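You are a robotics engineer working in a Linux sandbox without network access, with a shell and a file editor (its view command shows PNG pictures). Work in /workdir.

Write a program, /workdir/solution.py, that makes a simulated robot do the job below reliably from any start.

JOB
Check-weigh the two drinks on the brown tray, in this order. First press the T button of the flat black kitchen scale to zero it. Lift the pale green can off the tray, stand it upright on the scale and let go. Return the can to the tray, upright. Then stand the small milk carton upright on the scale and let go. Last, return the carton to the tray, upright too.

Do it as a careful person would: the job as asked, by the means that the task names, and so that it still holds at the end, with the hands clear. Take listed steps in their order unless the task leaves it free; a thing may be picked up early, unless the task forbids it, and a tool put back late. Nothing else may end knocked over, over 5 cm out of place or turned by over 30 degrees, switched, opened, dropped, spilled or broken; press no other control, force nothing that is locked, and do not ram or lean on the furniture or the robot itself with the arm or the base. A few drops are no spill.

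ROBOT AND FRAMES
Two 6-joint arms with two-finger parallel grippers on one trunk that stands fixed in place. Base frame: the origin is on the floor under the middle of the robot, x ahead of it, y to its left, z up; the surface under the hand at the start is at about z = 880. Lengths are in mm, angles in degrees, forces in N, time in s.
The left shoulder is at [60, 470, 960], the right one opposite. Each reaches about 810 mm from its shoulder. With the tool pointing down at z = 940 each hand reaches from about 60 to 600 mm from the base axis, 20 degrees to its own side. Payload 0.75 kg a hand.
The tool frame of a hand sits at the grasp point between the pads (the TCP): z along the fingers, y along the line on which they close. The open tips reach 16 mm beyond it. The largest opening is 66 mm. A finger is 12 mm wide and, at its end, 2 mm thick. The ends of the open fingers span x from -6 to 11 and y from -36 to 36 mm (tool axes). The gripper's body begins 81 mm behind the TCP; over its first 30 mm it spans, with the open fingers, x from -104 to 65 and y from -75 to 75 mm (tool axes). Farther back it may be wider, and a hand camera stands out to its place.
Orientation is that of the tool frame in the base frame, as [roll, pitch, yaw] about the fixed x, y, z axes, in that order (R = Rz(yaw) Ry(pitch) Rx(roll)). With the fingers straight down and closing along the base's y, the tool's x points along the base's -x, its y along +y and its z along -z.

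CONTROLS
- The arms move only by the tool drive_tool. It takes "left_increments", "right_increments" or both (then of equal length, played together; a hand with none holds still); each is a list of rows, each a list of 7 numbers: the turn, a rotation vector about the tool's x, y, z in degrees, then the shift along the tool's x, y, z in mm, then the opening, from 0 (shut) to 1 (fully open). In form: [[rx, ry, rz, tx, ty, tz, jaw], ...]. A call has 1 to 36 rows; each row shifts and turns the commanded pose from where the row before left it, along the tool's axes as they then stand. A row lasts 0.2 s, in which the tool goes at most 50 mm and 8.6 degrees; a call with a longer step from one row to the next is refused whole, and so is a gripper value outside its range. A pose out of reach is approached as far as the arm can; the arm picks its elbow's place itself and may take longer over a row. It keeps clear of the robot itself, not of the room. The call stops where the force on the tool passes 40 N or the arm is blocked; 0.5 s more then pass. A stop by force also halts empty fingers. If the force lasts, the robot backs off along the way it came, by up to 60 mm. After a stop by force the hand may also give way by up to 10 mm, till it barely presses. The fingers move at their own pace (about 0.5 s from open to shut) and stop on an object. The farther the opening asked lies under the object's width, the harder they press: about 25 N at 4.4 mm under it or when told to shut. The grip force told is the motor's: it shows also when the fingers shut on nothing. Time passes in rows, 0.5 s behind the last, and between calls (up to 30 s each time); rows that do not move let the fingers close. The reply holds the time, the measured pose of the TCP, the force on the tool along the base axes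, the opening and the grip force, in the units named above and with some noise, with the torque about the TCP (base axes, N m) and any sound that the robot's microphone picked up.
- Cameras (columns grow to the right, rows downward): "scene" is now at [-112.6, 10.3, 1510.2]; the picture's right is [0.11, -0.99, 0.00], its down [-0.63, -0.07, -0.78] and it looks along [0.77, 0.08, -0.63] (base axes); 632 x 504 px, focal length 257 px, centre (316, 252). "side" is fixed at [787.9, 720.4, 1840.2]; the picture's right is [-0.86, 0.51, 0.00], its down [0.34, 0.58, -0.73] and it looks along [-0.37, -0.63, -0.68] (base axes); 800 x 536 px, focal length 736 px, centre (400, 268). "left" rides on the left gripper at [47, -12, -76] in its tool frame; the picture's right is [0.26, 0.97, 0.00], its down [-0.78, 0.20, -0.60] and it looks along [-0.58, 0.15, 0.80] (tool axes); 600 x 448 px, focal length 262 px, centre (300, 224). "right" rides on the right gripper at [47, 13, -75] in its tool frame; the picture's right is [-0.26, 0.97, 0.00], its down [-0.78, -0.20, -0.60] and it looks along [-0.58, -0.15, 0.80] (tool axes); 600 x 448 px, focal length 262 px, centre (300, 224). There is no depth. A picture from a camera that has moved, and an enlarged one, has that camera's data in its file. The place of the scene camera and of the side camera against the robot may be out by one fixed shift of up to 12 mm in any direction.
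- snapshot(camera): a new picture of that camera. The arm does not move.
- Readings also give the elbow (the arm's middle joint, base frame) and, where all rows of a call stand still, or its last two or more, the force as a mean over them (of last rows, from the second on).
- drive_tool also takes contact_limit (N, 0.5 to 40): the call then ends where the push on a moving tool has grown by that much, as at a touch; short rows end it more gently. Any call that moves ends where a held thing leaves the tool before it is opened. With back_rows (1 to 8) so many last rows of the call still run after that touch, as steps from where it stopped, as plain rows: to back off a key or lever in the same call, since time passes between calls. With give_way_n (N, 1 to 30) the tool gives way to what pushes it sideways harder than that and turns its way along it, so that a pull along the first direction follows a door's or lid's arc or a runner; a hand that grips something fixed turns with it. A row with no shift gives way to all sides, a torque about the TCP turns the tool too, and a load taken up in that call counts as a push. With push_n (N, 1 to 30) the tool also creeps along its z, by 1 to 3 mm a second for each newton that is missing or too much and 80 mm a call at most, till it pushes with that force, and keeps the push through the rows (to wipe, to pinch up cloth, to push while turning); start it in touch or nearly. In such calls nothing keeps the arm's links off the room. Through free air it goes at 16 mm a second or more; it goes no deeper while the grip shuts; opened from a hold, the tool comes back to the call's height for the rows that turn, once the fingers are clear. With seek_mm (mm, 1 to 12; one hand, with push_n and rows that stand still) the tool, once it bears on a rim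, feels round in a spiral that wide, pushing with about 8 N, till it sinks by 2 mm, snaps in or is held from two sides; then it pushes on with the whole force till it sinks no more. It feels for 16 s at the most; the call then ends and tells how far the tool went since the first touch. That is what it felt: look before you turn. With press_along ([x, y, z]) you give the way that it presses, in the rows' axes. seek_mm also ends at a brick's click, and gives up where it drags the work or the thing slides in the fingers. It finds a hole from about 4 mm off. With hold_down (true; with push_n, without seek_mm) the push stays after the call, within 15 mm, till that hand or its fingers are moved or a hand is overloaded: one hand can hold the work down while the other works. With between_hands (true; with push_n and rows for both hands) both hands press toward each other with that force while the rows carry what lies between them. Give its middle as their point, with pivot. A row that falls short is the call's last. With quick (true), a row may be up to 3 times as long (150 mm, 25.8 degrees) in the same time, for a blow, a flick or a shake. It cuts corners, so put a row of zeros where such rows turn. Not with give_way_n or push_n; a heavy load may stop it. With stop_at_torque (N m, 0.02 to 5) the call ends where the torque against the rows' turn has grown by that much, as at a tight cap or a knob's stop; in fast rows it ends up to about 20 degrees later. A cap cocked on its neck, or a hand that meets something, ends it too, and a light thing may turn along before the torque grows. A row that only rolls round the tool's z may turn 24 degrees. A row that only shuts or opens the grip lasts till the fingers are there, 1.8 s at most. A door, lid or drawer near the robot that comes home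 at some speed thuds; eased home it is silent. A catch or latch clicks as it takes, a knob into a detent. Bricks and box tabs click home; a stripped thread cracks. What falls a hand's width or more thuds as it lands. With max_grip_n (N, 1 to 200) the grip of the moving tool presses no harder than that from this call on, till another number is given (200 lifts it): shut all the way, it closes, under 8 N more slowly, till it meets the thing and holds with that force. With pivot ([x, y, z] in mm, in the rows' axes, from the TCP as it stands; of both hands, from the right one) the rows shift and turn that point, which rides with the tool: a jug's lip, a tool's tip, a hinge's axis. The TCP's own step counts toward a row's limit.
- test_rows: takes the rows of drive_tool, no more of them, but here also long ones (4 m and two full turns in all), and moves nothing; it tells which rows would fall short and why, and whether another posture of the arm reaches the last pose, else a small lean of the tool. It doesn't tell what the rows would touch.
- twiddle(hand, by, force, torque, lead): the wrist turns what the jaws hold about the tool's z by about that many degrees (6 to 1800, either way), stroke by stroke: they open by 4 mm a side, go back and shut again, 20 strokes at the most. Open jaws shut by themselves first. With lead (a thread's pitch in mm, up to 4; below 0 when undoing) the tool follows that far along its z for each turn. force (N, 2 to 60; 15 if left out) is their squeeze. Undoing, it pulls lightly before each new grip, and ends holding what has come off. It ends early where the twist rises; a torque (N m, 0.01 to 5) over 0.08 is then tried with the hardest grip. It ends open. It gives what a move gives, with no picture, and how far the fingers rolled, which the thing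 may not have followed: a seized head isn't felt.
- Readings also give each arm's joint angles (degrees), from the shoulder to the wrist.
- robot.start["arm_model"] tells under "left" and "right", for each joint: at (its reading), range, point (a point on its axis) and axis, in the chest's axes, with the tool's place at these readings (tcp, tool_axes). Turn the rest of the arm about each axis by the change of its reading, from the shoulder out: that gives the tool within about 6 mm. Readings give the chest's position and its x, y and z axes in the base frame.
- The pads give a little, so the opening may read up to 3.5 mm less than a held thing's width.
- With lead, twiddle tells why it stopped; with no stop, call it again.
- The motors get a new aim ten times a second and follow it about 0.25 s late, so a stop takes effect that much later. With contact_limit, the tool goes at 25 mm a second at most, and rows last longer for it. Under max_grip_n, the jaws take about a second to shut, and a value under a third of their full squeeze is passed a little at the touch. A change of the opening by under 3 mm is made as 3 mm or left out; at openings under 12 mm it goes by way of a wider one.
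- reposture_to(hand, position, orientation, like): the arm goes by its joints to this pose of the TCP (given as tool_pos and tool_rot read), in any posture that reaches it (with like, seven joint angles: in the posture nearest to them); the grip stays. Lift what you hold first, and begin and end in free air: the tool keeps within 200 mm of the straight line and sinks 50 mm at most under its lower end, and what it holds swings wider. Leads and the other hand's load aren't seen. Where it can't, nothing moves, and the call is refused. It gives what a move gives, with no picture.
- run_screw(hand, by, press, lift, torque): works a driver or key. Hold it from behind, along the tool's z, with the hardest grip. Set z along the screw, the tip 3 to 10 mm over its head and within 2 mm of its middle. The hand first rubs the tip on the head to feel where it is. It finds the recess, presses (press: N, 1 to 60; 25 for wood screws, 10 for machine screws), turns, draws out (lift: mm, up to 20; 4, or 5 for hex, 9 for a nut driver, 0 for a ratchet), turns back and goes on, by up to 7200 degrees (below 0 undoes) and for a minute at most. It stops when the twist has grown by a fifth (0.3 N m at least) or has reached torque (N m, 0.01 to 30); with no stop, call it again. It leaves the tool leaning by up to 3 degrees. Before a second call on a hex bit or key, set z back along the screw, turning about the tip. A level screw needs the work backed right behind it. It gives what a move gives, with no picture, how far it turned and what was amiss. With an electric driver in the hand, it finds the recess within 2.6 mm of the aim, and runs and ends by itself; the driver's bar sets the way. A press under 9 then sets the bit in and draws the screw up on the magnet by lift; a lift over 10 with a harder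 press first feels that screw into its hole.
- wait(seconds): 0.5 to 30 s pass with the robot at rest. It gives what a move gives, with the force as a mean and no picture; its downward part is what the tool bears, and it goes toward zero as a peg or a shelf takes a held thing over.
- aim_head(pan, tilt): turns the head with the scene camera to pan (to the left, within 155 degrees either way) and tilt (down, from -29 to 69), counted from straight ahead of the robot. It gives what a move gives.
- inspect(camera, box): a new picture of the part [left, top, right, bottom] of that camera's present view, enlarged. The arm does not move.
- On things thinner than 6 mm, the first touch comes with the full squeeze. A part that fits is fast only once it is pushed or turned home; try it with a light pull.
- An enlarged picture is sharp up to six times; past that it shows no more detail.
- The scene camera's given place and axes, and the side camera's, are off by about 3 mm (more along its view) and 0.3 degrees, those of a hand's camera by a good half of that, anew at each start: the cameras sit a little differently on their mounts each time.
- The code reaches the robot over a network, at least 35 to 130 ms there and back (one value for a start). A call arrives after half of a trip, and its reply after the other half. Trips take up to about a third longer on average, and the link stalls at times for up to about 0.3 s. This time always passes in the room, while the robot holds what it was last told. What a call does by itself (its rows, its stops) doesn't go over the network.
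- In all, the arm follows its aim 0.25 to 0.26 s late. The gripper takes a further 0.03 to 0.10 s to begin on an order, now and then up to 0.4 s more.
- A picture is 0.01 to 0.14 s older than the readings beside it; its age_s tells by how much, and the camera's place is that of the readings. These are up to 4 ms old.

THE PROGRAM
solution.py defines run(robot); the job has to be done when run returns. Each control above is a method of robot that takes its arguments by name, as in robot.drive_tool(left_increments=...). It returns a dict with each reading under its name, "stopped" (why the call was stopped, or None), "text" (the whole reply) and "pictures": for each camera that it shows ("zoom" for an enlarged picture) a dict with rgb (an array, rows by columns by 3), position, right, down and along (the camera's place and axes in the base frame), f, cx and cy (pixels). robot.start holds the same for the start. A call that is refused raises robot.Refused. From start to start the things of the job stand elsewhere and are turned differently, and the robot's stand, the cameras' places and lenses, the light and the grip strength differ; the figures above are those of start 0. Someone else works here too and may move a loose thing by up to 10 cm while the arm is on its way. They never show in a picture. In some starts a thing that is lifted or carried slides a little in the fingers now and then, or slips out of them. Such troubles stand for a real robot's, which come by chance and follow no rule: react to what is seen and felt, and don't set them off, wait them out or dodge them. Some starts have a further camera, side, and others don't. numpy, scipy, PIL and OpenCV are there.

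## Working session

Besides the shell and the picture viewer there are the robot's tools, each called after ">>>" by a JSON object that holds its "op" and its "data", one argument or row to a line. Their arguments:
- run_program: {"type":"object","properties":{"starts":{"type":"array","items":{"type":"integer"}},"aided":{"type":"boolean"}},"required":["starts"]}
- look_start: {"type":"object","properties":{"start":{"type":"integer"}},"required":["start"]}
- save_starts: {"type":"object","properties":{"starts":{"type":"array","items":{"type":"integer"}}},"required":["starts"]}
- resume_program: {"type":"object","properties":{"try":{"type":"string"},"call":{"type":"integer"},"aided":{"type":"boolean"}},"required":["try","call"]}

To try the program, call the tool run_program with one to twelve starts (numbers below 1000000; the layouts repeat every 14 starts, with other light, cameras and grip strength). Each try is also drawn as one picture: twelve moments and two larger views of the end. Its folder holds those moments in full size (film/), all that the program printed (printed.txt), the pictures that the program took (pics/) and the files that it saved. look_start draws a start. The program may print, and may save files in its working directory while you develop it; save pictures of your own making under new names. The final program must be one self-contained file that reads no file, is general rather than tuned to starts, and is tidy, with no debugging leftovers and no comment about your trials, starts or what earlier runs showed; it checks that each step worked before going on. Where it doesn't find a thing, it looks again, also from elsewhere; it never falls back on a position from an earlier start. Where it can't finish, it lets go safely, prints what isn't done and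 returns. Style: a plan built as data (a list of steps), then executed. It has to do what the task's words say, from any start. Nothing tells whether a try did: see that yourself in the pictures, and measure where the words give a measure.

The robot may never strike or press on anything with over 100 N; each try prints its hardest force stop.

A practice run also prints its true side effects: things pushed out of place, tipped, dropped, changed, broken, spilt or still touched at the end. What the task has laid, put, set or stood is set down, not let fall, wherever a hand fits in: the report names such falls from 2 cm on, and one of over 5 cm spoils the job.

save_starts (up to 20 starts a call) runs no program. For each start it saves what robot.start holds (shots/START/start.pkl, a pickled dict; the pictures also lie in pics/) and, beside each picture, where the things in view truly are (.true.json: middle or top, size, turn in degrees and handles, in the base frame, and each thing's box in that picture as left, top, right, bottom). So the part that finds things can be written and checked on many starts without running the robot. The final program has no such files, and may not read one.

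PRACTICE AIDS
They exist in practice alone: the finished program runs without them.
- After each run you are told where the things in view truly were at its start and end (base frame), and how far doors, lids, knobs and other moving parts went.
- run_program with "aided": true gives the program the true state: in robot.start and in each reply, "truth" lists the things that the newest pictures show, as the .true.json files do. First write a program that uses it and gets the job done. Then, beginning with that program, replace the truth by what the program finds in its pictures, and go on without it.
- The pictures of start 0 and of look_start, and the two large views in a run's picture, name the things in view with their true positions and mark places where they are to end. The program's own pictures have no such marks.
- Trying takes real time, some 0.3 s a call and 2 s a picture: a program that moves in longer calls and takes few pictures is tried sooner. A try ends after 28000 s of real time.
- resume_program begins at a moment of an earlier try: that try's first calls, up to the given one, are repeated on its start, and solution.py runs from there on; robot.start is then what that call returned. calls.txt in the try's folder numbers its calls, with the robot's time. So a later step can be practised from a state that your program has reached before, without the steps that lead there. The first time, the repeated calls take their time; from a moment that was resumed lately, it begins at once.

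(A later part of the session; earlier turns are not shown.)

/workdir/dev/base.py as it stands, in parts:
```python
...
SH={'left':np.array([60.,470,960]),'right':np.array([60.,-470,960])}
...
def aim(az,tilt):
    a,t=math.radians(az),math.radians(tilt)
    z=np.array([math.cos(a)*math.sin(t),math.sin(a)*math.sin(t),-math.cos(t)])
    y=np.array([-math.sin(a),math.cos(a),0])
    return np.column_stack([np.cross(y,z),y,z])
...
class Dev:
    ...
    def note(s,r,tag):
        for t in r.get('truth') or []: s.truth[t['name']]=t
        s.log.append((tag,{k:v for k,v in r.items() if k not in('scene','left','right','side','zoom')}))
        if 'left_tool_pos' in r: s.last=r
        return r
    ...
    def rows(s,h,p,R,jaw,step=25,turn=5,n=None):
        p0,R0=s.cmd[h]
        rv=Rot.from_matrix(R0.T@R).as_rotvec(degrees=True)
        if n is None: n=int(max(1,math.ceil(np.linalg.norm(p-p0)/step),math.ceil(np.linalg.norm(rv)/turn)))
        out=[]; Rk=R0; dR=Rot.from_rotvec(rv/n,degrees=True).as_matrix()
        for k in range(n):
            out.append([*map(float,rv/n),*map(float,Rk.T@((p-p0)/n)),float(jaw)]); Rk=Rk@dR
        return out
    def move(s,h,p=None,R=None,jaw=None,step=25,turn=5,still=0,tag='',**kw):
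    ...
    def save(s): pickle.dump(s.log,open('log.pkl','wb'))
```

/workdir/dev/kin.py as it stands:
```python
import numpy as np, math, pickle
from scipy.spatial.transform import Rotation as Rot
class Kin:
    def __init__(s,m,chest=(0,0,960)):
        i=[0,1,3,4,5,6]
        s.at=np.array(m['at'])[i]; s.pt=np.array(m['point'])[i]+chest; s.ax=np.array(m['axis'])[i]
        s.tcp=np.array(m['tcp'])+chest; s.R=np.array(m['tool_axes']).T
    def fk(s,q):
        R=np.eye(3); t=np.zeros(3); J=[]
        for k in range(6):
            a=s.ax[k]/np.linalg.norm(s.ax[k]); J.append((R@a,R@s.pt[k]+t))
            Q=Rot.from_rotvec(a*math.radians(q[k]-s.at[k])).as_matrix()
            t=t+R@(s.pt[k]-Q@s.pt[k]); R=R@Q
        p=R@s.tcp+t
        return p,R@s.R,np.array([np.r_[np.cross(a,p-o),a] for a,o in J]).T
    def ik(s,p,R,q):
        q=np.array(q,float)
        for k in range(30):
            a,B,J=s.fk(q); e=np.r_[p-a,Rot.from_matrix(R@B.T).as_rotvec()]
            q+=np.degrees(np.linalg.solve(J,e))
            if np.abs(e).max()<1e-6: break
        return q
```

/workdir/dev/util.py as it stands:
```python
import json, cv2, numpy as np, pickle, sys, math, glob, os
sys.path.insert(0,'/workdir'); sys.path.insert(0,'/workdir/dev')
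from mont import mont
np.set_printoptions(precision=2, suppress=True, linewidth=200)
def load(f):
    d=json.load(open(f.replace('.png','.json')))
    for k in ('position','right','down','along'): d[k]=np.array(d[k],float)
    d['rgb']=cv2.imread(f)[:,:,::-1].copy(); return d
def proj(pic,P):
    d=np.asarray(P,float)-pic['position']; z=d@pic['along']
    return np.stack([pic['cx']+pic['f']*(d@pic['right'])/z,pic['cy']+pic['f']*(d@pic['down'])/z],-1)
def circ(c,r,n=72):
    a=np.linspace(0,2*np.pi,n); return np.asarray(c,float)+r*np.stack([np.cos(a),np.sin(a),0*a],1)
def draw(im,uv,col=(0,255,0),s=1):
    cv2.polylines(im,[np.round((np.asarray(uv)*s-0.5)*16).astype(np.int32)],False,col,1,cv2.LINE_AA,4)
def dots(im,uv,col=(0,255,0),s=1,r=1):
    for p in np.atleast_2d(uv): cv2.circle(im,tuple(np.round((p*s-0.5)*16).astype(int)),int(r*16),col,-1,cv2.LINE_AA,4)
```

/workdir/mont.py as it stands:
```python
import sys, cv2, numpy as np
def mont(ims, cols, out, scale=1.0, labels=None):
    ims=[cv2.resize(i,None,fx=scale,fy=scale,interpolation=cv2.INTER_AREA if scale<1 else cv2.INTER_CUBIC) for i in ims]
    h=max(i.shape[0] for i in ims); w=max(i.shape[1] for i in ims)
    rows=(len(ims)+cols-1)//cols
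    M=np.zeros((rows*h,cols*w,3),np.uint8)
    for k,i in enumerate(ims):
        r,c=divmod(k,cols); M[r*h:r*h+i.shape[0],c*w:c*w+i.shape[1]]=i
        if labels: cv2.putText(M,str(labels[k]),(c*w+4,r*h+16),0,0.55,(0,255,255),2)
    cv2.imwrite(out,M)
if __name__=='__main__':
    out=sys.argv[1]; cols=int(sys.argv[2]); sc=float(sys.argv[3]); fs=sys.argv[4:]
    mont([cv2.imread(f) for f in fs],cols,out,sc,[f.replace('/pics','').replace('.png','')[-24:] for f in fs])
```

```bash
cd /workdir; tail -4 runs/003_start0/calls.txt; cat > dev/e3.py <<'E'
def run(robot):
    d=Dev(robot) if 'left_tool_pos' in robot.start else None
    d.cmd['left']=(np.array([471,71,1045.]),d.cmd['left'][1])
    for k in range(3):
        r=d.note(robot.wait(seconds=2),'wait'); print(r['left_tool_pos'],r['left_ft_force'])
    for dz in (0,20,20,-20,-20,20,20,0):
        d.move('left',d.cmd['left'][0]+[0,0,dz],tag='z%d'%dz,step=5)
    print(d.last['text'])
    d.save()
E
cat dev/base.py dev/e3.py > solution.py
```

```text
63 72.6 s drive_tool
64 74.4 s drive_tool
65 77.5 s drive_tool
66 77.6 s snapshot
```

>>> {"op": "resume_program", "data": {
  "try": "003_start0",
  "call": 65,
  "aided": true
}}

```text
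start 0: the program ran to its end; ended at 95 s after 11 calls; force stops 0; side effects: soda can is still touched; picture: runs/004_start0/film.png
truly, at the start (base frame, mm): kitchen scale tare button middle [359.0, -286.0, 899.0], slid to -0.0 (shut 0.0, open 2.0); empty soda can middle [480.0, 70.0, 945.0], turned -90.0 degrees; kitchen scale middle [375.0, -185.0, 889.0], turned -42.0 degrees; mess tray middle [480.0, 120.0, 890.0], turned 0.0 degrees; chocolate milk carton middle [480.0, 200.0, 933.0], turned -90.0 degrees
truly, at the end (base frame, mm): kitchen scale tare button middle [359.0, -286.0, 899.0], slid to -0.0 (shut 0.0, open 2.0); empty soda can middle [482.0, 70.0, 1014.0], turned -90.0 degrees; kitchen scale middle [375.0, -185.0, 889.0], turned -42.0 degrees; mess tray middle [480.0, 120.0, 890.0], turned 0.0 degrees; chocolate milk carton middle [480.0, 200.0, 933.0], turned -90.0 degrees; orange middle [366.0, -659.0, 921.0], turned -101.0 degrees
truly, parts that move: kitchen scale tare button slides from 0 (shut) to 2 (open) mm: -0 at the start, -0 to -0 on the way, -0 at the end
[471.9, 70.1, 1028.5] [1.9, -1.9, -8.1]
[471.8, 69.8, 1029.5] [3.0, -2.9, -5.1]
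[471.9, 69.7, 1030.9] [3.7, -2.6, -5.3]
z0         t=85.9 cmd [ 471.   71. 1045.] err [  0.9  -1.3 -13.9] rot [-0.3 -0.4 -0. ] F [3.5, -4.0, -5.0] w 64.4 3.5 None []
z20        t=87.2 cmd [ 471.   71. 1065.] err [  0.6  -1.3 -21.4] rot [-0.   0.  -0.1] F [1.5, -2.4, -9.7] w 64.4 4.2 None []
z20        t=88.6 cmd [ 471.   71. 1085.] err [ -0.6  -0.4 -20.2] rot [-0.  -0.  -0.1] F [2.0, -2.1, -10.2] w 64.4 4.1 None []
z-20       t=90.0 cmd [ 471.   71. 1065.] err [ 0.1 -0.5 -5.6] rot [-0.8 -0.9 -0. ] F [7.7, -8.9, 3.9] w 64.4 3.7 None []
z-20       t=91.3 cmd [ 471.   71. 1045.] err [ 0.7 -0.4  7.6] rot [-1.8 -2.1  0.1] F [1.1, 0.6, 6.3] w 64.4 4.1 None []
z20        t=92.7 cmd [ 471.   71. 1065.] err [ -0.5   0.7 -11.3] rot [-0.7 -1.  -0.1] F [-3.0, 3.9, -7.3] w 64.4 4.1 None []
z20        t=94.0 cmd [ 471.   71. 1085.] err [  0.8  -0.5 -17. ] rot [-0.1 -0.4  0. ] F [0.7, 0.1, -9.0] w 64.4 4.3 None []
z0         t=94.8 cmd [ 471.   71. 1085.] err [  0.8  -0.6 -16.5] rot [-0.2 -0.5  0. ] F [2.2, -1.5, -8.8] w 64.4 3.8 None []
time: 94.8
left_tool_pos: [471.8, 70.4, 1068.5]
left_tool_rot: [-179.4, 53.3, 136.8]
left_ft_force: [2.2, -1.5, -8.8]
left_mean force: [0.91, -1.2, -8.4]
left_torque: [-0.29, -0.32, -0.03]
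left_gripper_width: 64.4
left_finger_force: 3.8
left_joint angles: [44.2, 11.6, 0.0, 88.8, -0.4, 26.4, 1.0]
left_elbow: [145.1, 387.1, 1242.0]
right_tool_pos: [189.4, -341.5, 1120.6]
right_tool_rot: [179.6, 0.1, 180.0]
right_ft_force: [1.3, -0.6, 0.4]
right_mean force: [0.63, 0.15, 0.3]
right_torque: [0.02, -0.03, 0.0]
right_gripper_width: 66.0
right_finger_force: 0.0
right_joint angles: [44.6, -32.2, 0.0, 107.8, 0.3, 104.1, 44.6]
right_elbow: [-18.0, -547.1, 1246.1]
left joints allow a turn about the tool's z of: [170.0, -170.0]
chest position: [-0.0, 0.1, 960.0]
chest axes: [[1.0, 0.0, 0.0], [0.0, 1.0, 0.0], [0.0, 0.0, 1.0]]
head pan, tilt: [6.2, 39.0]
```

```bash
cd /workdir; cat > dev/e4.py <<'E'
def run(robot):
    d=Dev(robot); K=Kin(robot.start['arm_model']['left']); out=[]
    d.move('right',[190,-340,1120],aim(0,0),tag='parkR')
    for P,tilt in (([470,80,1090],50),([400,-160,1080],62)):
        P=np.array(P,float); az=math.degrees(math.atan2(*(P-SH['left'])[1::-1]))
        d.move('left',P,aim(az,tilt),tag='go')
        q=np.array(d.last['left_joint angles'])[[0,1,3,4,5,6]]
        q0=K.ik(*d.cmd['left'],q)
        seq=[0.4]*8+[-0.4]*16+[0.4]*12+[0]*3+[-3,3,-3,0,3,0]
        for s in seq:
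            q0=q0+s*np.array([0.6,1,1,1,1,1])*np.array([1,1,-1,1,1,1])
            p,R,J=K.fk(q0)
            r=d.note(robot.drive_tool(left_increments=d.rows('left',p,R,1.0,step=10)),'id'); d.cmd['left']=(p,R)
            out.append((s,q0.copy(),{k:v for k,v in r.items() if k.startswith('left_')}))
    pickle.dump((out,robot.start['arm_model']),open('id.pkl','wb'))
E
cat dev/base.py dev/kin.py dev/e4.py > solution.py
```

```text
(no output)
```

>>> {"op": "run_program", "data": {
  "starts": [0,1]
}}

```text
start 0: the program ran to its end; ended at 82 s after 93 calls; force stops 0; side effects: none; picture: runs/005_start0/film.png
truly, at the start (base frame, mm): kitchen scale tare button middle [359.0, -286.0, 899.0], slid to -0.0 (shut 0.0, open 2.0); empty soda can middle [480.0, 70.0, 945.0], turned -90.0 degrees; kitchen scale middle [375.0, -185.0, 889.0], turned -42.0 degrees; mess tray middle [480.0, 120.0, 890.0], turned 0.0 degrees; chocolate milk carton middle [480.0, 200.0, 933.0], turned -90.0 degrees
truly, at the end (base frame, mm): kitchen scale tare button middle [359.0, -286.0, 899.0], slid to -0.0 (shut 0.0, open 2.0); empty soda can middle [480.0, 70.0, 945.0], turned -90.0 degrees; kitchen scale middle [375.0, -185.0, 889.0], turned -42.0 degrees; mess tray middle [480.0, 120.0, 890.0], turned 0.0 degrees; chocolate milk carton middle [480.0, 200.0, 933.0], turned -90.0 degrees; orange middle [366.0, -659.0, 921.0], turned -101.0 degrees; bread bin middle [769.0, -400.0, 972.0], turned 90.0 degrees
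truly, parts that move: kitchen scale tare button slides from 0 (shut) to 2 (open) mm: -0 at the start, -0 to -0 on the way, -0 at the end
parkR      t=2.6 cmd [ 190. -340. 1120.] err [2.  2.4 1.5] rot [ 0.5 -0.3  0.2] F [5.2, 6.8, 7.6] w 66.0 0.0 None []
go         t=5.9 cmd [ 470.   80. 1090.] err [-0.8  0.1 -1.4] rot [0.4 0.5 0.1] F [5.5, -7.1, 6.1] w 66.0 0.0 None []
go         t=44.9 cmd [ 400. -160. 1080.] err [-1.4  2.8  3.3] rot [ 0.1 -0.2  0.3] F [-12.1, 23.3, -8.0] w 66.0 0.2 None []

start 1: the program ran to its end; ended at 86 s after 93 calls; force stops 0; side effects: none; picture: runs/005_start1/film.png
truly, at the start (base frame, mm): kitchen scale tare button middle [436.0, -251.0, 899.0], slid to -0.0 (shut 0.0, open 2.0); empty soda can middle [480.0, 120.0, 945.0], turned -90.0 degrees; kitchen scale middle [374.0, -170.0, 889.0], turned 5.0 degrees; mess tray middle [480.0, 170.0, 890.0], turned 0.0 degrees; chocolate milk carton middle [480.0, 250.0, 933.0], turned -90.0 degrees; orange middle [354.0, -685.0, 918.0], turned -39.0 degrees; orange middle [356.0, -782.0, 920.0], turned -171.0 degrees; orange middle [366.0, -610.0, 921.0], turned -101.0 degrees; orange middle [451.0, -708.0, 919.0], turned 135.0 degrees; orange crate middle [440.0, -770.0, 935.0], turned -94.0 degrees; orange middle [440.0, -628.0, 919.0], turned -52.0 degrees; orange middle [453.0, -780.0, 920.0], turned 53.0 degrees; orange middle [335.0, -854.0, 919.0], turned 124.0 degrees; orange middle [440.0, -865.0, 920.0], turned -141.0 degrees; orange middle [542.0, -617.0, 921.0], turned 125.0 degrees; orange middle [340.0, -941.0, 921.0], turned -107.0 degrees
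truly, at the end (base frame, mm): kitchen scale tare button middle [436.0, -251.0, 899.0], slid to -0.0 (shut 0.0, open 2.0); empty soda can middle [480.0, 120.0, 945.0], turned -90.0 degrees; kitchen scale middle [374.0, -170.0, 889.0], turned 5.0 degrees; mess tray middle [480.0, 170.0, 890.0], turned 0.0 degrees; chocolate milk carton middle [480.0, 250.0, 933.0], turned -90.0 degrees; orange middle [366.0, -610.0, 921.0], turned -101.0 degrees; bread bin middle [769.0, -350.0, 972.0], turned 90.0 degrees; orange middle [440.0, -628.0, 919.0], turned -52.0 degrees; orange middle [354.0, -685.0, 918.0], turned -39.0 degrees
truly, parts that move: kitchen scale tare button slides from 0 (shut) to 2 (open) mm: -0 at the start, -0 to -0 on the way, -0 at the end
parkR      t=3.8 cmd [ 190. -340. 1120.] err [-3.  -3.3 -2.9] rot [-1.  -0.4 -0.2] F [-4.2, -5.0, -9.5] w 66.0 0.1 None []
go         t=7.2 cmd [ 470.   80. 1090.] err [-1.5  0.6  2.8] rot [-0.2  0.3  0.1] F [3.8, -4.6, 6.2] w 66.0 0.0 None []
go         t=47.0 cmd [ 400. -160. 1080.] err [0.4 2.7 1.2] rot [ 0.2 -0.   0.2] F [-12.9, 25.0, -8.3] w 66.0 0.1 None []
```

```bash
cd /workdir; cat > dev/t4.py <<'E'
from util import *
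from kin import *
def plot(series,W=560,H=260,title=''):
    im=np.full((H,W,3),255,np.uint8); al=np.concatenate(series); lo,hi=al.min(),al.max()
    for s,c in zip(series,[(0,0,255),(255,0,0),(0,150,0)]):
        pts=np.stack([np.linspace(10,W-10,len(s)),H-10-(s-lo)/(hi-lo+1e-9)*(H-30)],1).astype(np.int32)
        cv2.polylines(im,[pts],False,c,1,cv2.LINE_AA)
        for p in pts: cv2.circle(im,tuple(p),2,c,-1)
    cv2.putText(im,f'{title} span {hi-lo:.1f}',(5,14),0,0.5,(0,0,0),1); return im
ims=[]
for st in (0,1):
    out,m=pickle.load(open(f'runs/005_start{st}/id.pkl','rb')); K=Kin(m['left'])
    for half in (out[:45],out[45:]):
        qc=np.array([o[1] for o in half]); q=np.array([np.array(o[2]['left_joint angles'])[[0,1,3,4,5,6]] for o in half])
        tau=np.array([K.fk(a)[2].T@np.r_[np.array(o[2]['left_ft_force'])/1000,o[2]['left_torque']] for a,o in zip(q,half)])
        print('q',q[0],'fk err',np.std([K.fk(a)[0]-o[2]['left_tool_pos'] for a,o in zip(q,half)],0),np.mean([K.fk(a)[0]-o[2]['left_tool_pos'] for a,o in zip(q,half)],0))
        e=qc-q
        for j in range(6):
            A=np.polyfit(e[:,j],tau[:,j],1); print('  j',j,'lag',e[:,j].min().round(2),e[:,j].max().round(2),'tau/deg',A.round(2),'res',np.std(np.polyval(A,e[:,j])-tau[:,j]).round(2))
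        for j in (0,1,2,4): ims.append(plot([qc[:,j],q[:,j]],W=480,title=f'st{st} j{j}'))
mont(ims,4,'v/a.png')
E
python3 dev/t4.py
```

```text
q [43.5 10.8 84.   1.3 35.7 -0.5] fk err [0.25 0.25 0.34] [-0.05 -0.21  0.03]
  j 0 lag -0.18 0.56 tau/deg [-1.66  0.26] res 0.43
  j 1 lag -1.76 0.74 tau/deg [-0.01  0.68] res 0.78
  j 2 lag -0.69 0.61 tau/deg [-9.16 -0.5 ] res 1.75
  j 3 lag -1.31 0.09 tau/deg [-0.26 -0.19] res 0.13
  j 4 lag -0.8 0.4 tau/deg [5.32 1.23] res 1.32
  j 5 lag -0.15 1.15 tau/deg [ 0.   -0.03] res 0.07
q [61.8 40.3 45.   0.1 33.1  0.5] fk err [0.38 0.23 0.39] [-0.11 -0.18  0.06]
  j 0 lag -0.5 0.22 tau/deg [-1.47 -0.21] res 0.44
  j 1 lag -2.78 0.72 tau/deg [0.01 1.05] res 1.6
  j 2 lag -0.98 1.12 tau/deg [-3.92  1.93] res 3.7
  j 3 lag -0.71 0.59 tau/deg [-0.11 -0.04] res 0.1
  j 4 lag -1.09 0.61 tau/deg [3.85 2.06] res 2.7
  j 5 lag -0.45 0.55 tau/deg [-0.08 -0.01] res 0.05
q [43.5 10.4 84.   0.6 35.6 -0.1] fk err [0.22 0.24 0.34] [ 0.04 -0.16 -0.02]
  j 0 lag -0.28 0.42 tau/deg [-1.63  0.1 ] res 0.32
  j 1 lag -1.58 0.82 tau/deg [0.38 0.82] res 0.98
  j 2 lag -0.97 0.63 tau/deg [-9.87 -1.48] res 1.64
  j 3 lag -0.98 0.62 tau/deg [-0.36 -0.12] res 0.15
  j 4 lag -0.81 0.39 tau/deg [6.43 1.18] res 1.79
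  j 5 lag -0.66 0.54 tau/deg [-0.07 -0.02] res 0.11
q [61.9 40.8 44.3 -0.5 33.6  1. ] fk err [0.3  0.23 0.43] [ 0.06 -0.14 -0.03]
  j 0 lag -0.34 0.26 tau/deg [-2.14 -0.11] res 0.44
  j 1 lag -2.89 0.41 tau/deg [-0.18  0.55] res 1.84
  j 2 lag -0.38 1.52 tau/deg [-7.    2.07] res 3.03
  j 3 lag -0.29 0.91 tau/deg [-0.17  0.06] res 0.11
  j 4 lag -1.09 0.21 tau/deg [4.7  1.83] res 2.83
  j 5 lag -0.65 0.35 tau/deg [-0.04  0.  ] res 0.07
```

View /workdir/v/a.png

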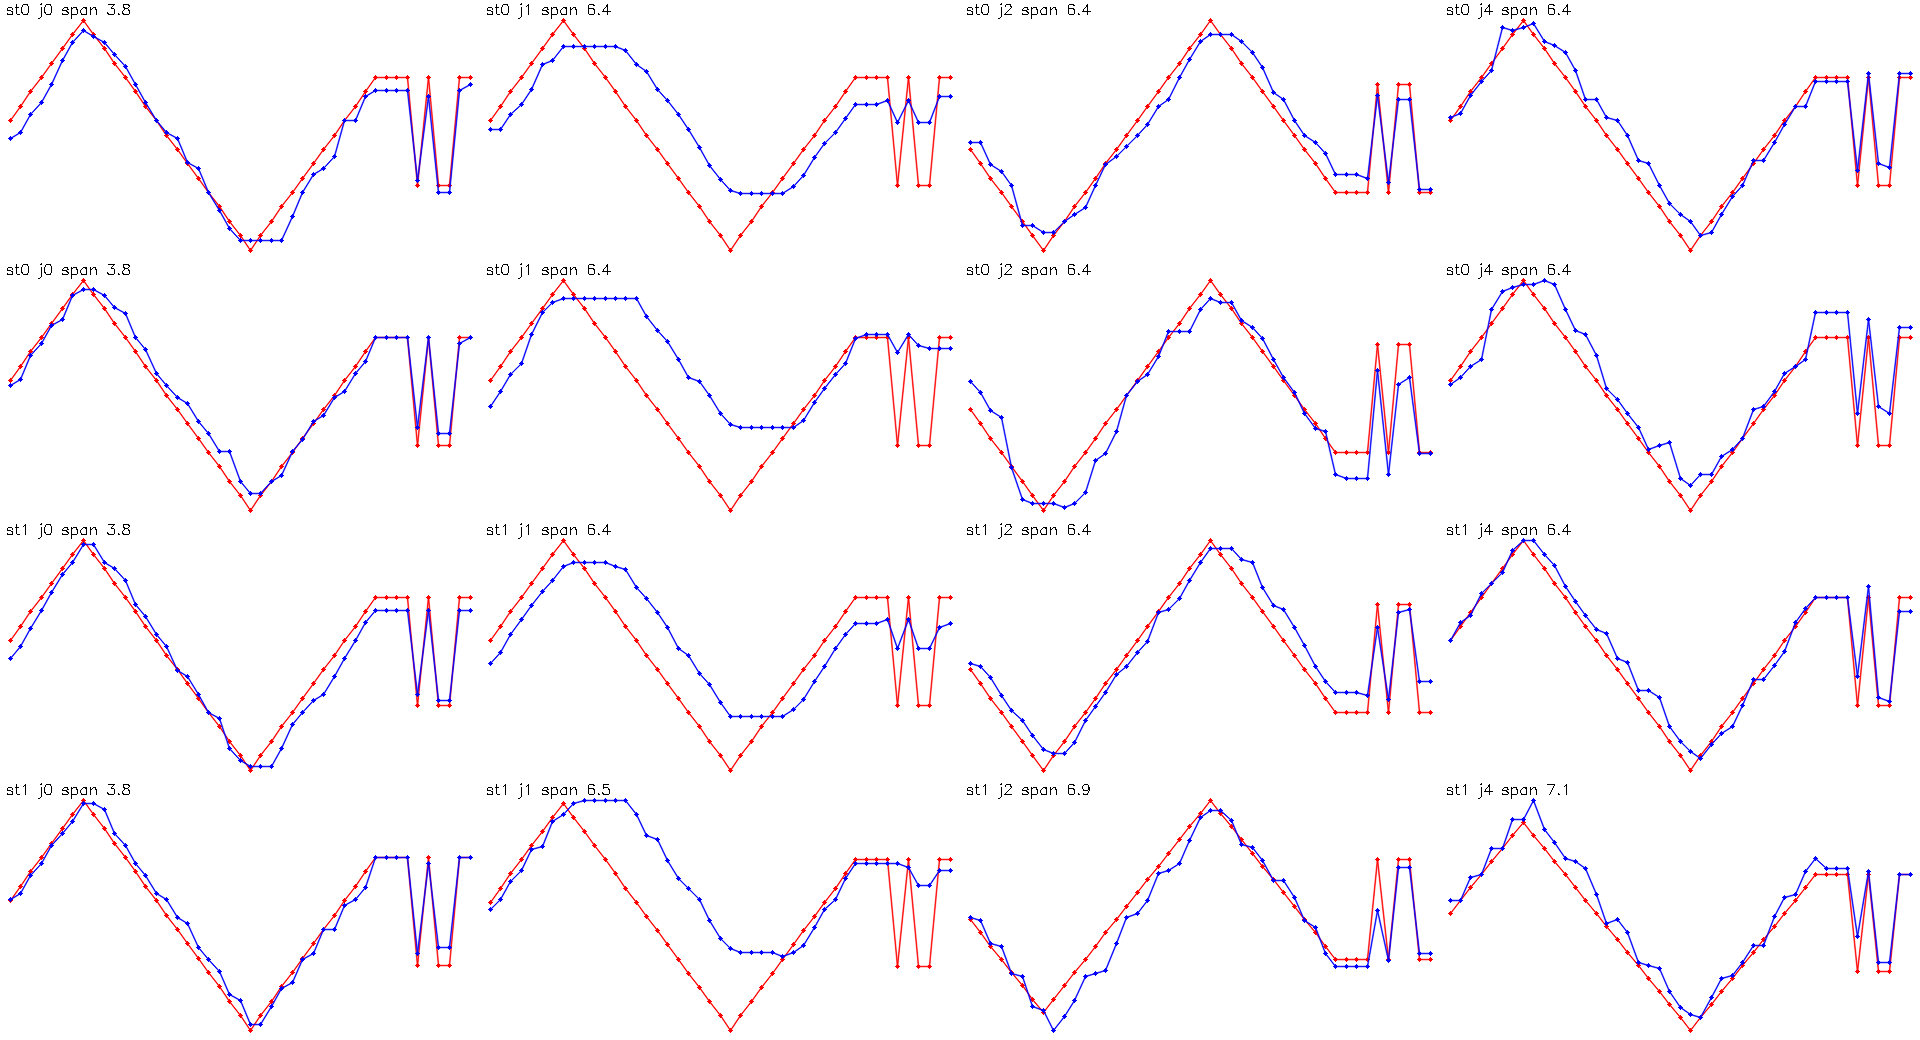

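```bash
cd /workdir; cat > dev/t5.py <<'E'
from util import *
from scipy.optimize import least_squares
# hand-picked points on the side zoom of the carton (run 002, 011_zoom), montage coordinates -> picture
p=load('runs/002_start0/pics/011_zoom.png')
im=cv2.resize(p['rgb'][80:460,250:550,::-1],None,fx=2.6,fy=2.6,interpolation=cv2.INTER_CUBIC)
q=load('runs/002_start0/pics/010_zoom.png')
im2=cv2.resize(q['rgb'][140:370,240:420,::-1],None,fx=4,fy=4,interpolation=cv2.INTER_CUBIC)
mont([im,im2],2,'v/a.png')
s=load('runs/002_start0/pics/012_zoom.png')
# rectify the scale on its top plane
yaw=math.radians(-42); ex=np.array([math.cos(yaw),math.sin(yaw),0]); ey=np.array([-math.sin(yaw),math.cos(yaw),0])
X,Y=np.meshgrid(np.arange(-110,110,0.333),np.arange(135,-135,-0.333))
uv=proj(s,np.array([375,-185,898])+X[...,None]*ex+Y[...,None]*ey).astype(np.float32)-0.5
r=cv2.remap(s['rgb'][:,:,::-1],uv[...,0],uv[...,1],cv2.INTER_CUBIC)
r=(255*(r/255.)**0.7).astype(np.uint8)
h=load('runs/003_start0/pics/009_left.png')
im3=cv2.resize(h['rgb'][0:210,200:440,::-1],None,fx=4,fy=4,interpolation=cv2.INTER_CUBIC)
mont([r,im3],2,'v/b.png')
E
python3 dev/t5.py
```

```text
(no output)
```

View /workdir/v/a.png

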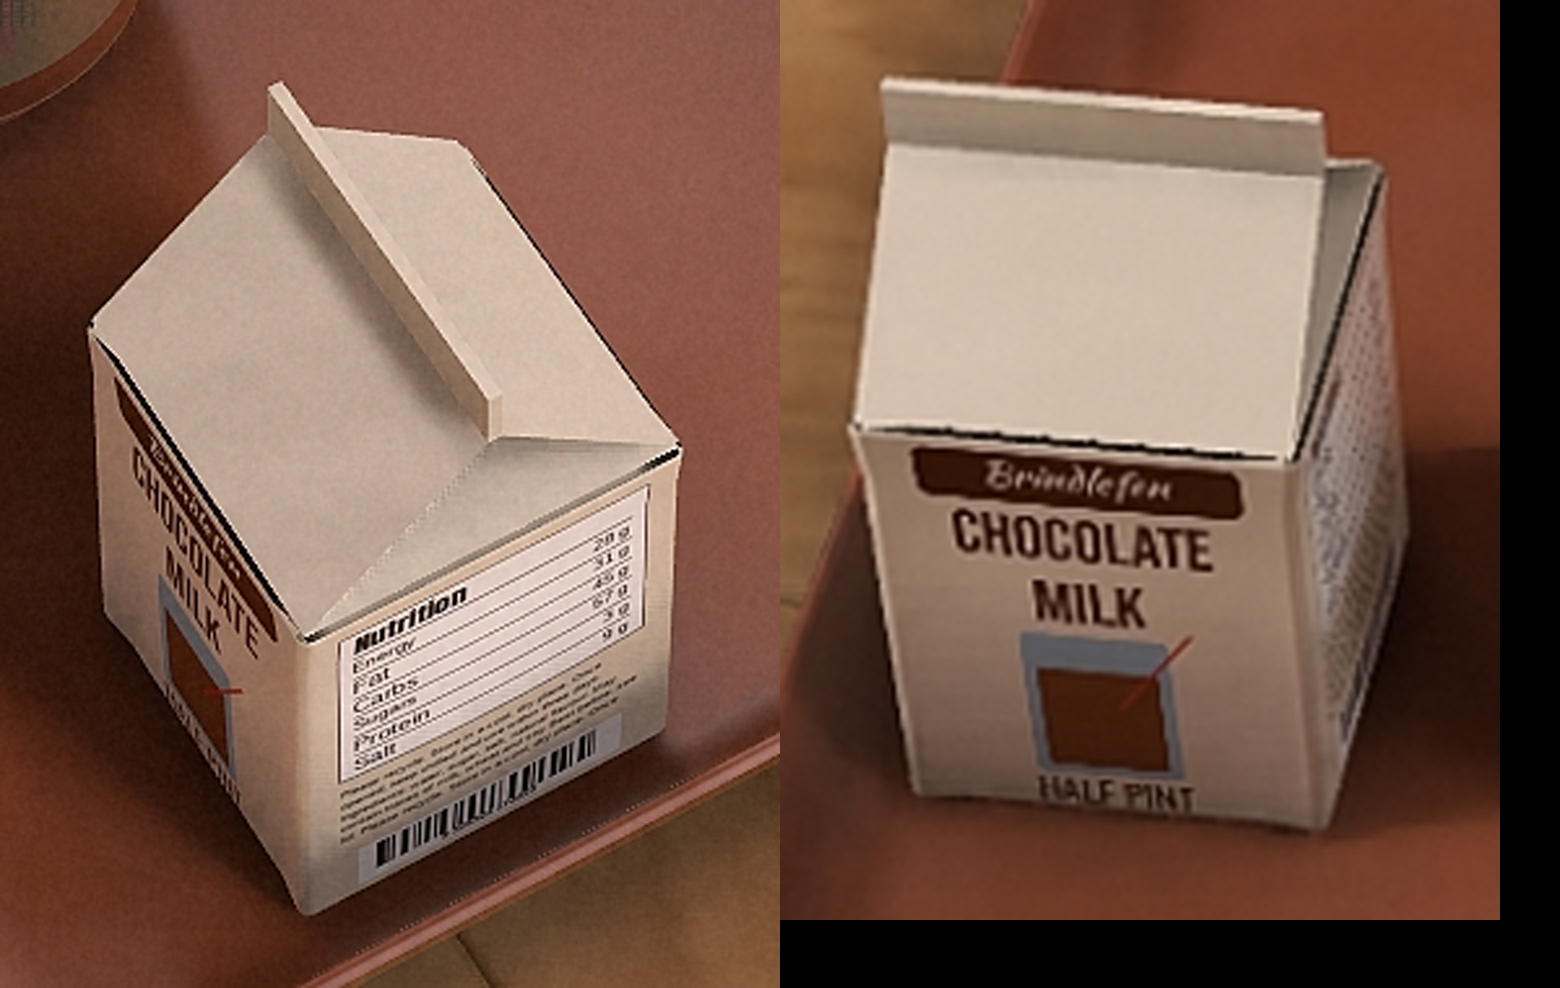

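View /workdir/v/b.png

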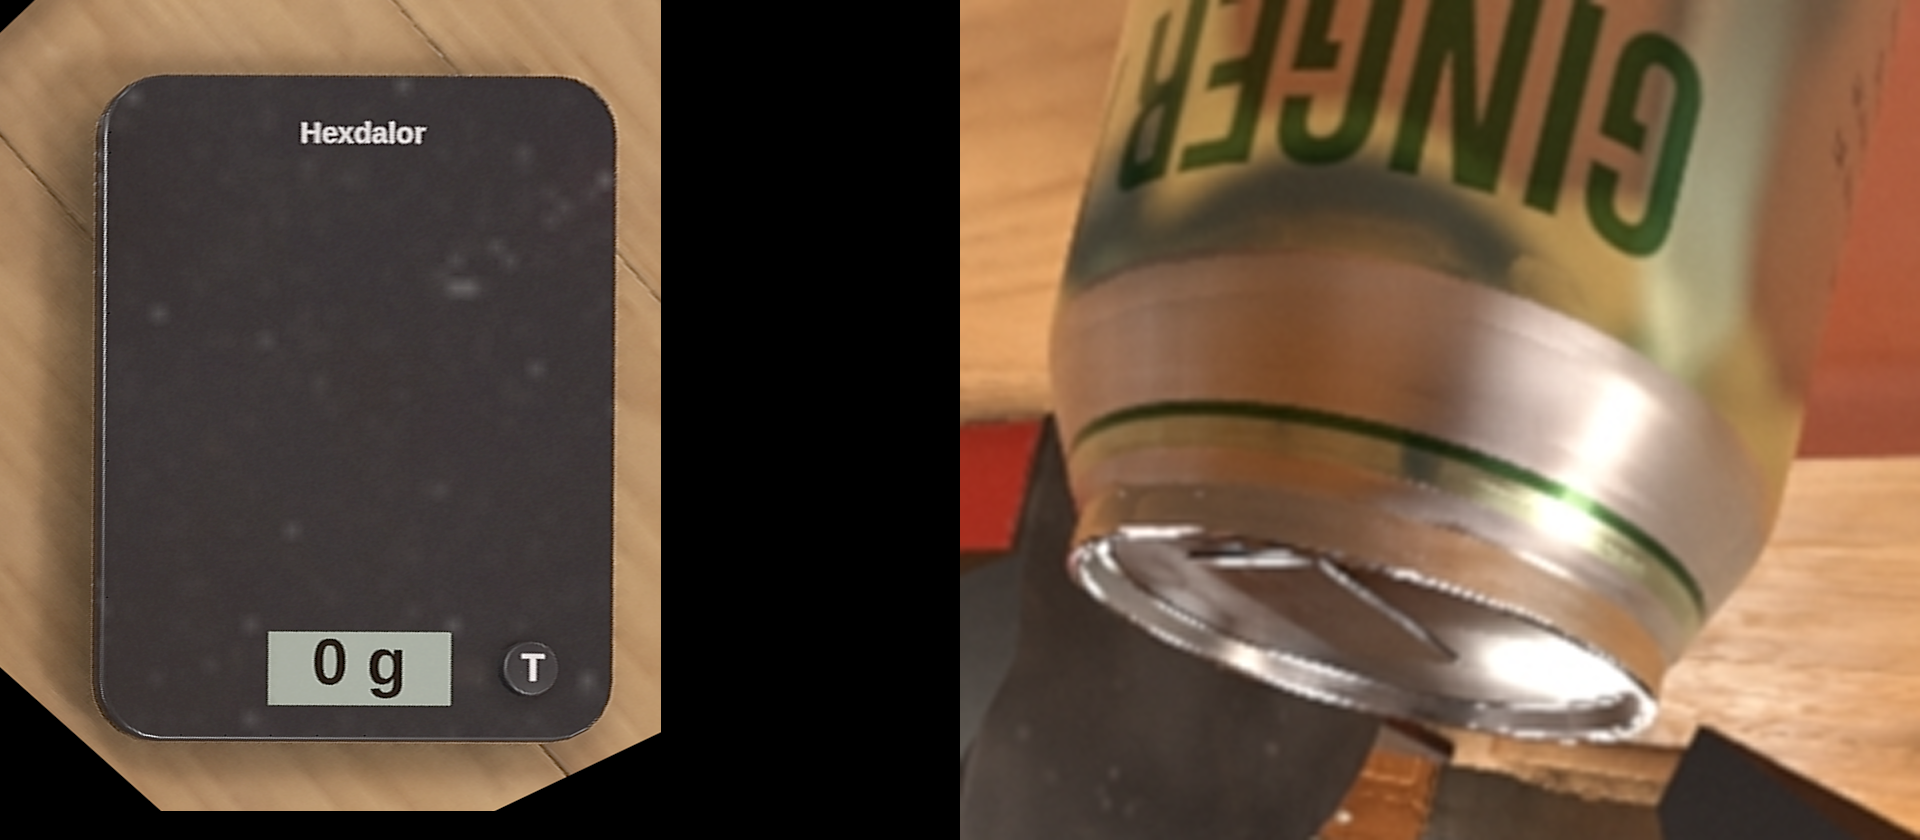

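```bash
cd /workdir; cat > dev/t6.py <<'E'
from util import *
from scipy.optimize import least_squares
from scipy.spatial.transform import Rotation as Rot
p=load('runs/002_start0/pics/011_zoom.png'); q=load('runs/002_start0/pics/010_zoom.png')
A=lambda x,y:(x/2.6+250,y/2.6+80); B=lambda x,y:((x-780)/4+240,y/4+140)
def V(s,sx,sy,l):
    a,he,hr,b,t=s
    return {0:(sx*a,sy*a,0),1:(sx*a,sy*a,he),2:(sx*t,sy*b,hr),3:(sx*t,sy*b,98)}[l]
oa=[((1,1,0),A(308,916)),((-1,1,0),A(667,730)),((1,-1,0),A(105,612)),((1,1,1),A(308,638)),((-1,1,1),A(682,447)),((1,-1,1),A(90,324)),((-1,-1,1),A(460,141)),
    ((1,1,2),A(487,441)),((-1,1,2),A(501,434)),((1,1,3),A(488,402)),((-1,1,3),A(501,396)),((1,-1,3),A(268,88)),((-1,-1,3),A(281,82)),((1,-1,2),A(269,130))]
ob=[((-1,1,0),B(915,795)),((-1,-1,0),B(1325,830)),((1,-1,0),B(1410,540)),((-1,1,1),B(853,425)),((-1,-1,1),B(1293,460)),((1,-1,1),B(1383,165)),((-1,1,2),B(886,145)),((-1,-1,2),B(1320,180)),((1,1,3),B(884,76)),((1,-1,3),B(1323,113))]
def res(x):
    r=[]
    for pic,o,t in ((p,oa,x[5:8]),(q,ob,x[8:11])):
        for k,u in o: r+=list(proj(pic,np.array(V(x[:5],*k))+t)-u)
    return np.r_[r,(x[0]-28.5)*5]
f=least_squares(res,[28.5,64,88,28,1.5,480,200,884,480,200,884]); print(f.x,np.abs(f.fun).max())
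# can: circles from hand view + silhouettes
h=load('runs/003_start0/pics/009_left.png'); C=lambda x,y:((x-960)/4+200,y/4)
s=load('runs/002_start0/pics/009_zoom.png')
c0=(proj(s,[480,70,965])*2).astype(int); x0=max(0,c0[0]-280); y0=max(0,c0[1]-380); S=lambda x,y:((x-560+x0)/2,(y+y0)/2)
obs={'rim':([C(1070,562),C(1085,538),C(1150,527),C(1300,552),C(1450,600),C(1570,650),C(1650,705),C(1640,738),C(1560,742),C(1400,720),C(1250,672),C(1130,617)],
      [S(653,205),S(680,130),S(750,79),S(830,64),S(915,86),S(975,140),S(991,195),S(960,267),S(890,312),S(810,323),S(720,300),S(668,250)]),
     'green':([C(1078,444),C(1130,416),C(1220,407),C(1320,418),C(1420,440),C(1520,472),C(1620,522),C(1680,570),C(1702,608)],[S(645,250),S(680,305),S(750,349),S(830,360),S(900,342),S(960,300),S(998,245)]),
     'label':([C(1070,298),C(1150,267),C(1280,247),C(1400,257),C(1520,292),C(1620,345)],[S(700,372),S(760,405),S(820,414),S(900,398),S(960,362)]),
     'foot':([],[S(690,672),S(740,717),S(800,738),S(850,742),S(920,728),S(980,692),S(1015,650)])}
sil=([C(1126,0),C(1090,170),C(1062,290),C(1885,0),C(1845,200),C(1808,400)],[S(625,300),S(640,450),S(656,620),S(1030,300),S(1034,450),S(1036,580)])
def dist(uv,pts):
    out=[]
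    for u in pts:
        d=np.linalg.norm(uv-u,axis=1); i=min(d.argmin(),len(uv)-2); t=uv[i+1]-uv[i]; t/=np.linalg.norm(t); out.append((u[0]-uv[i][0])*t[1]-(u[1]-uv[i][1])*t[0])
    return out
def res(x):
    sh={'rim':(x[0],-0.7),'green':x[1:3],'label':(33,x[3]),'foot':(33,x[4])}; r=[]
    for k,(pic,t,R) in enumerate(((h,x[5:8],Rot.from_rotvec([x[8],x[9],0]).as_matrix()),(s,x[10:13],np.eye(3)))):
        for n,(rad,z) in sh.items(): r+=dist(proj(pic,circ([0,0,z],rad,720)@R.T+t),obs[n][k])
        c=R.T@(pic['position']-t); a=math.atan2(c[1],c[0]); b=math.acos(33/math.hypot(*c[:2]))
        for u in sil[k]:
            r.append(min((dist(proj(pic,np.array([[33*math.cos(a+sg*b),33*math.sin(a+sg*b),z] for z in np.linspace(-110,-15,200)])@R.T+t),[u])[0] for sg in (1,-1)),key=abs))
    return r
f=least_squares(res,[27,29,-8,-17,-108,473,66,1004,0,0,480,70,1012]); print(f.x,np.degrees(f.x[8:10]),np.abs(f.fun).max())
E
python3 dev/t6.py
cat > dev/t7.py <<'E'
from util import *
ims=[]
for h in ('left','right'):
    A=np.median([cv2.imread(f'shots/{i}/pics/000_{h}.png') for i in range(20)],0); A=(255*(A/255)**0.6).astype(np.uint8)
    ims.append(cv2.resize(A[90:400],None,fx=3,fy=3,interpolation=cv2.INTER_CUBIC))
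mont(ims,1,'v/a.png')
E
python3 dev/t7.py
```

```text
[ 27.95  66.32  89.36  27.73   1.04 475.74 190.57 876.38 492.12 197.27 884.41] 2.9272666341509535
[  27.6    29.07   -9.03  -17.61 -105.78  474.76   62.31 1003.86    0.01   -0.02  475.2    57.25  998.29] [ 0.58 -1.29] 4.619653135140713
```

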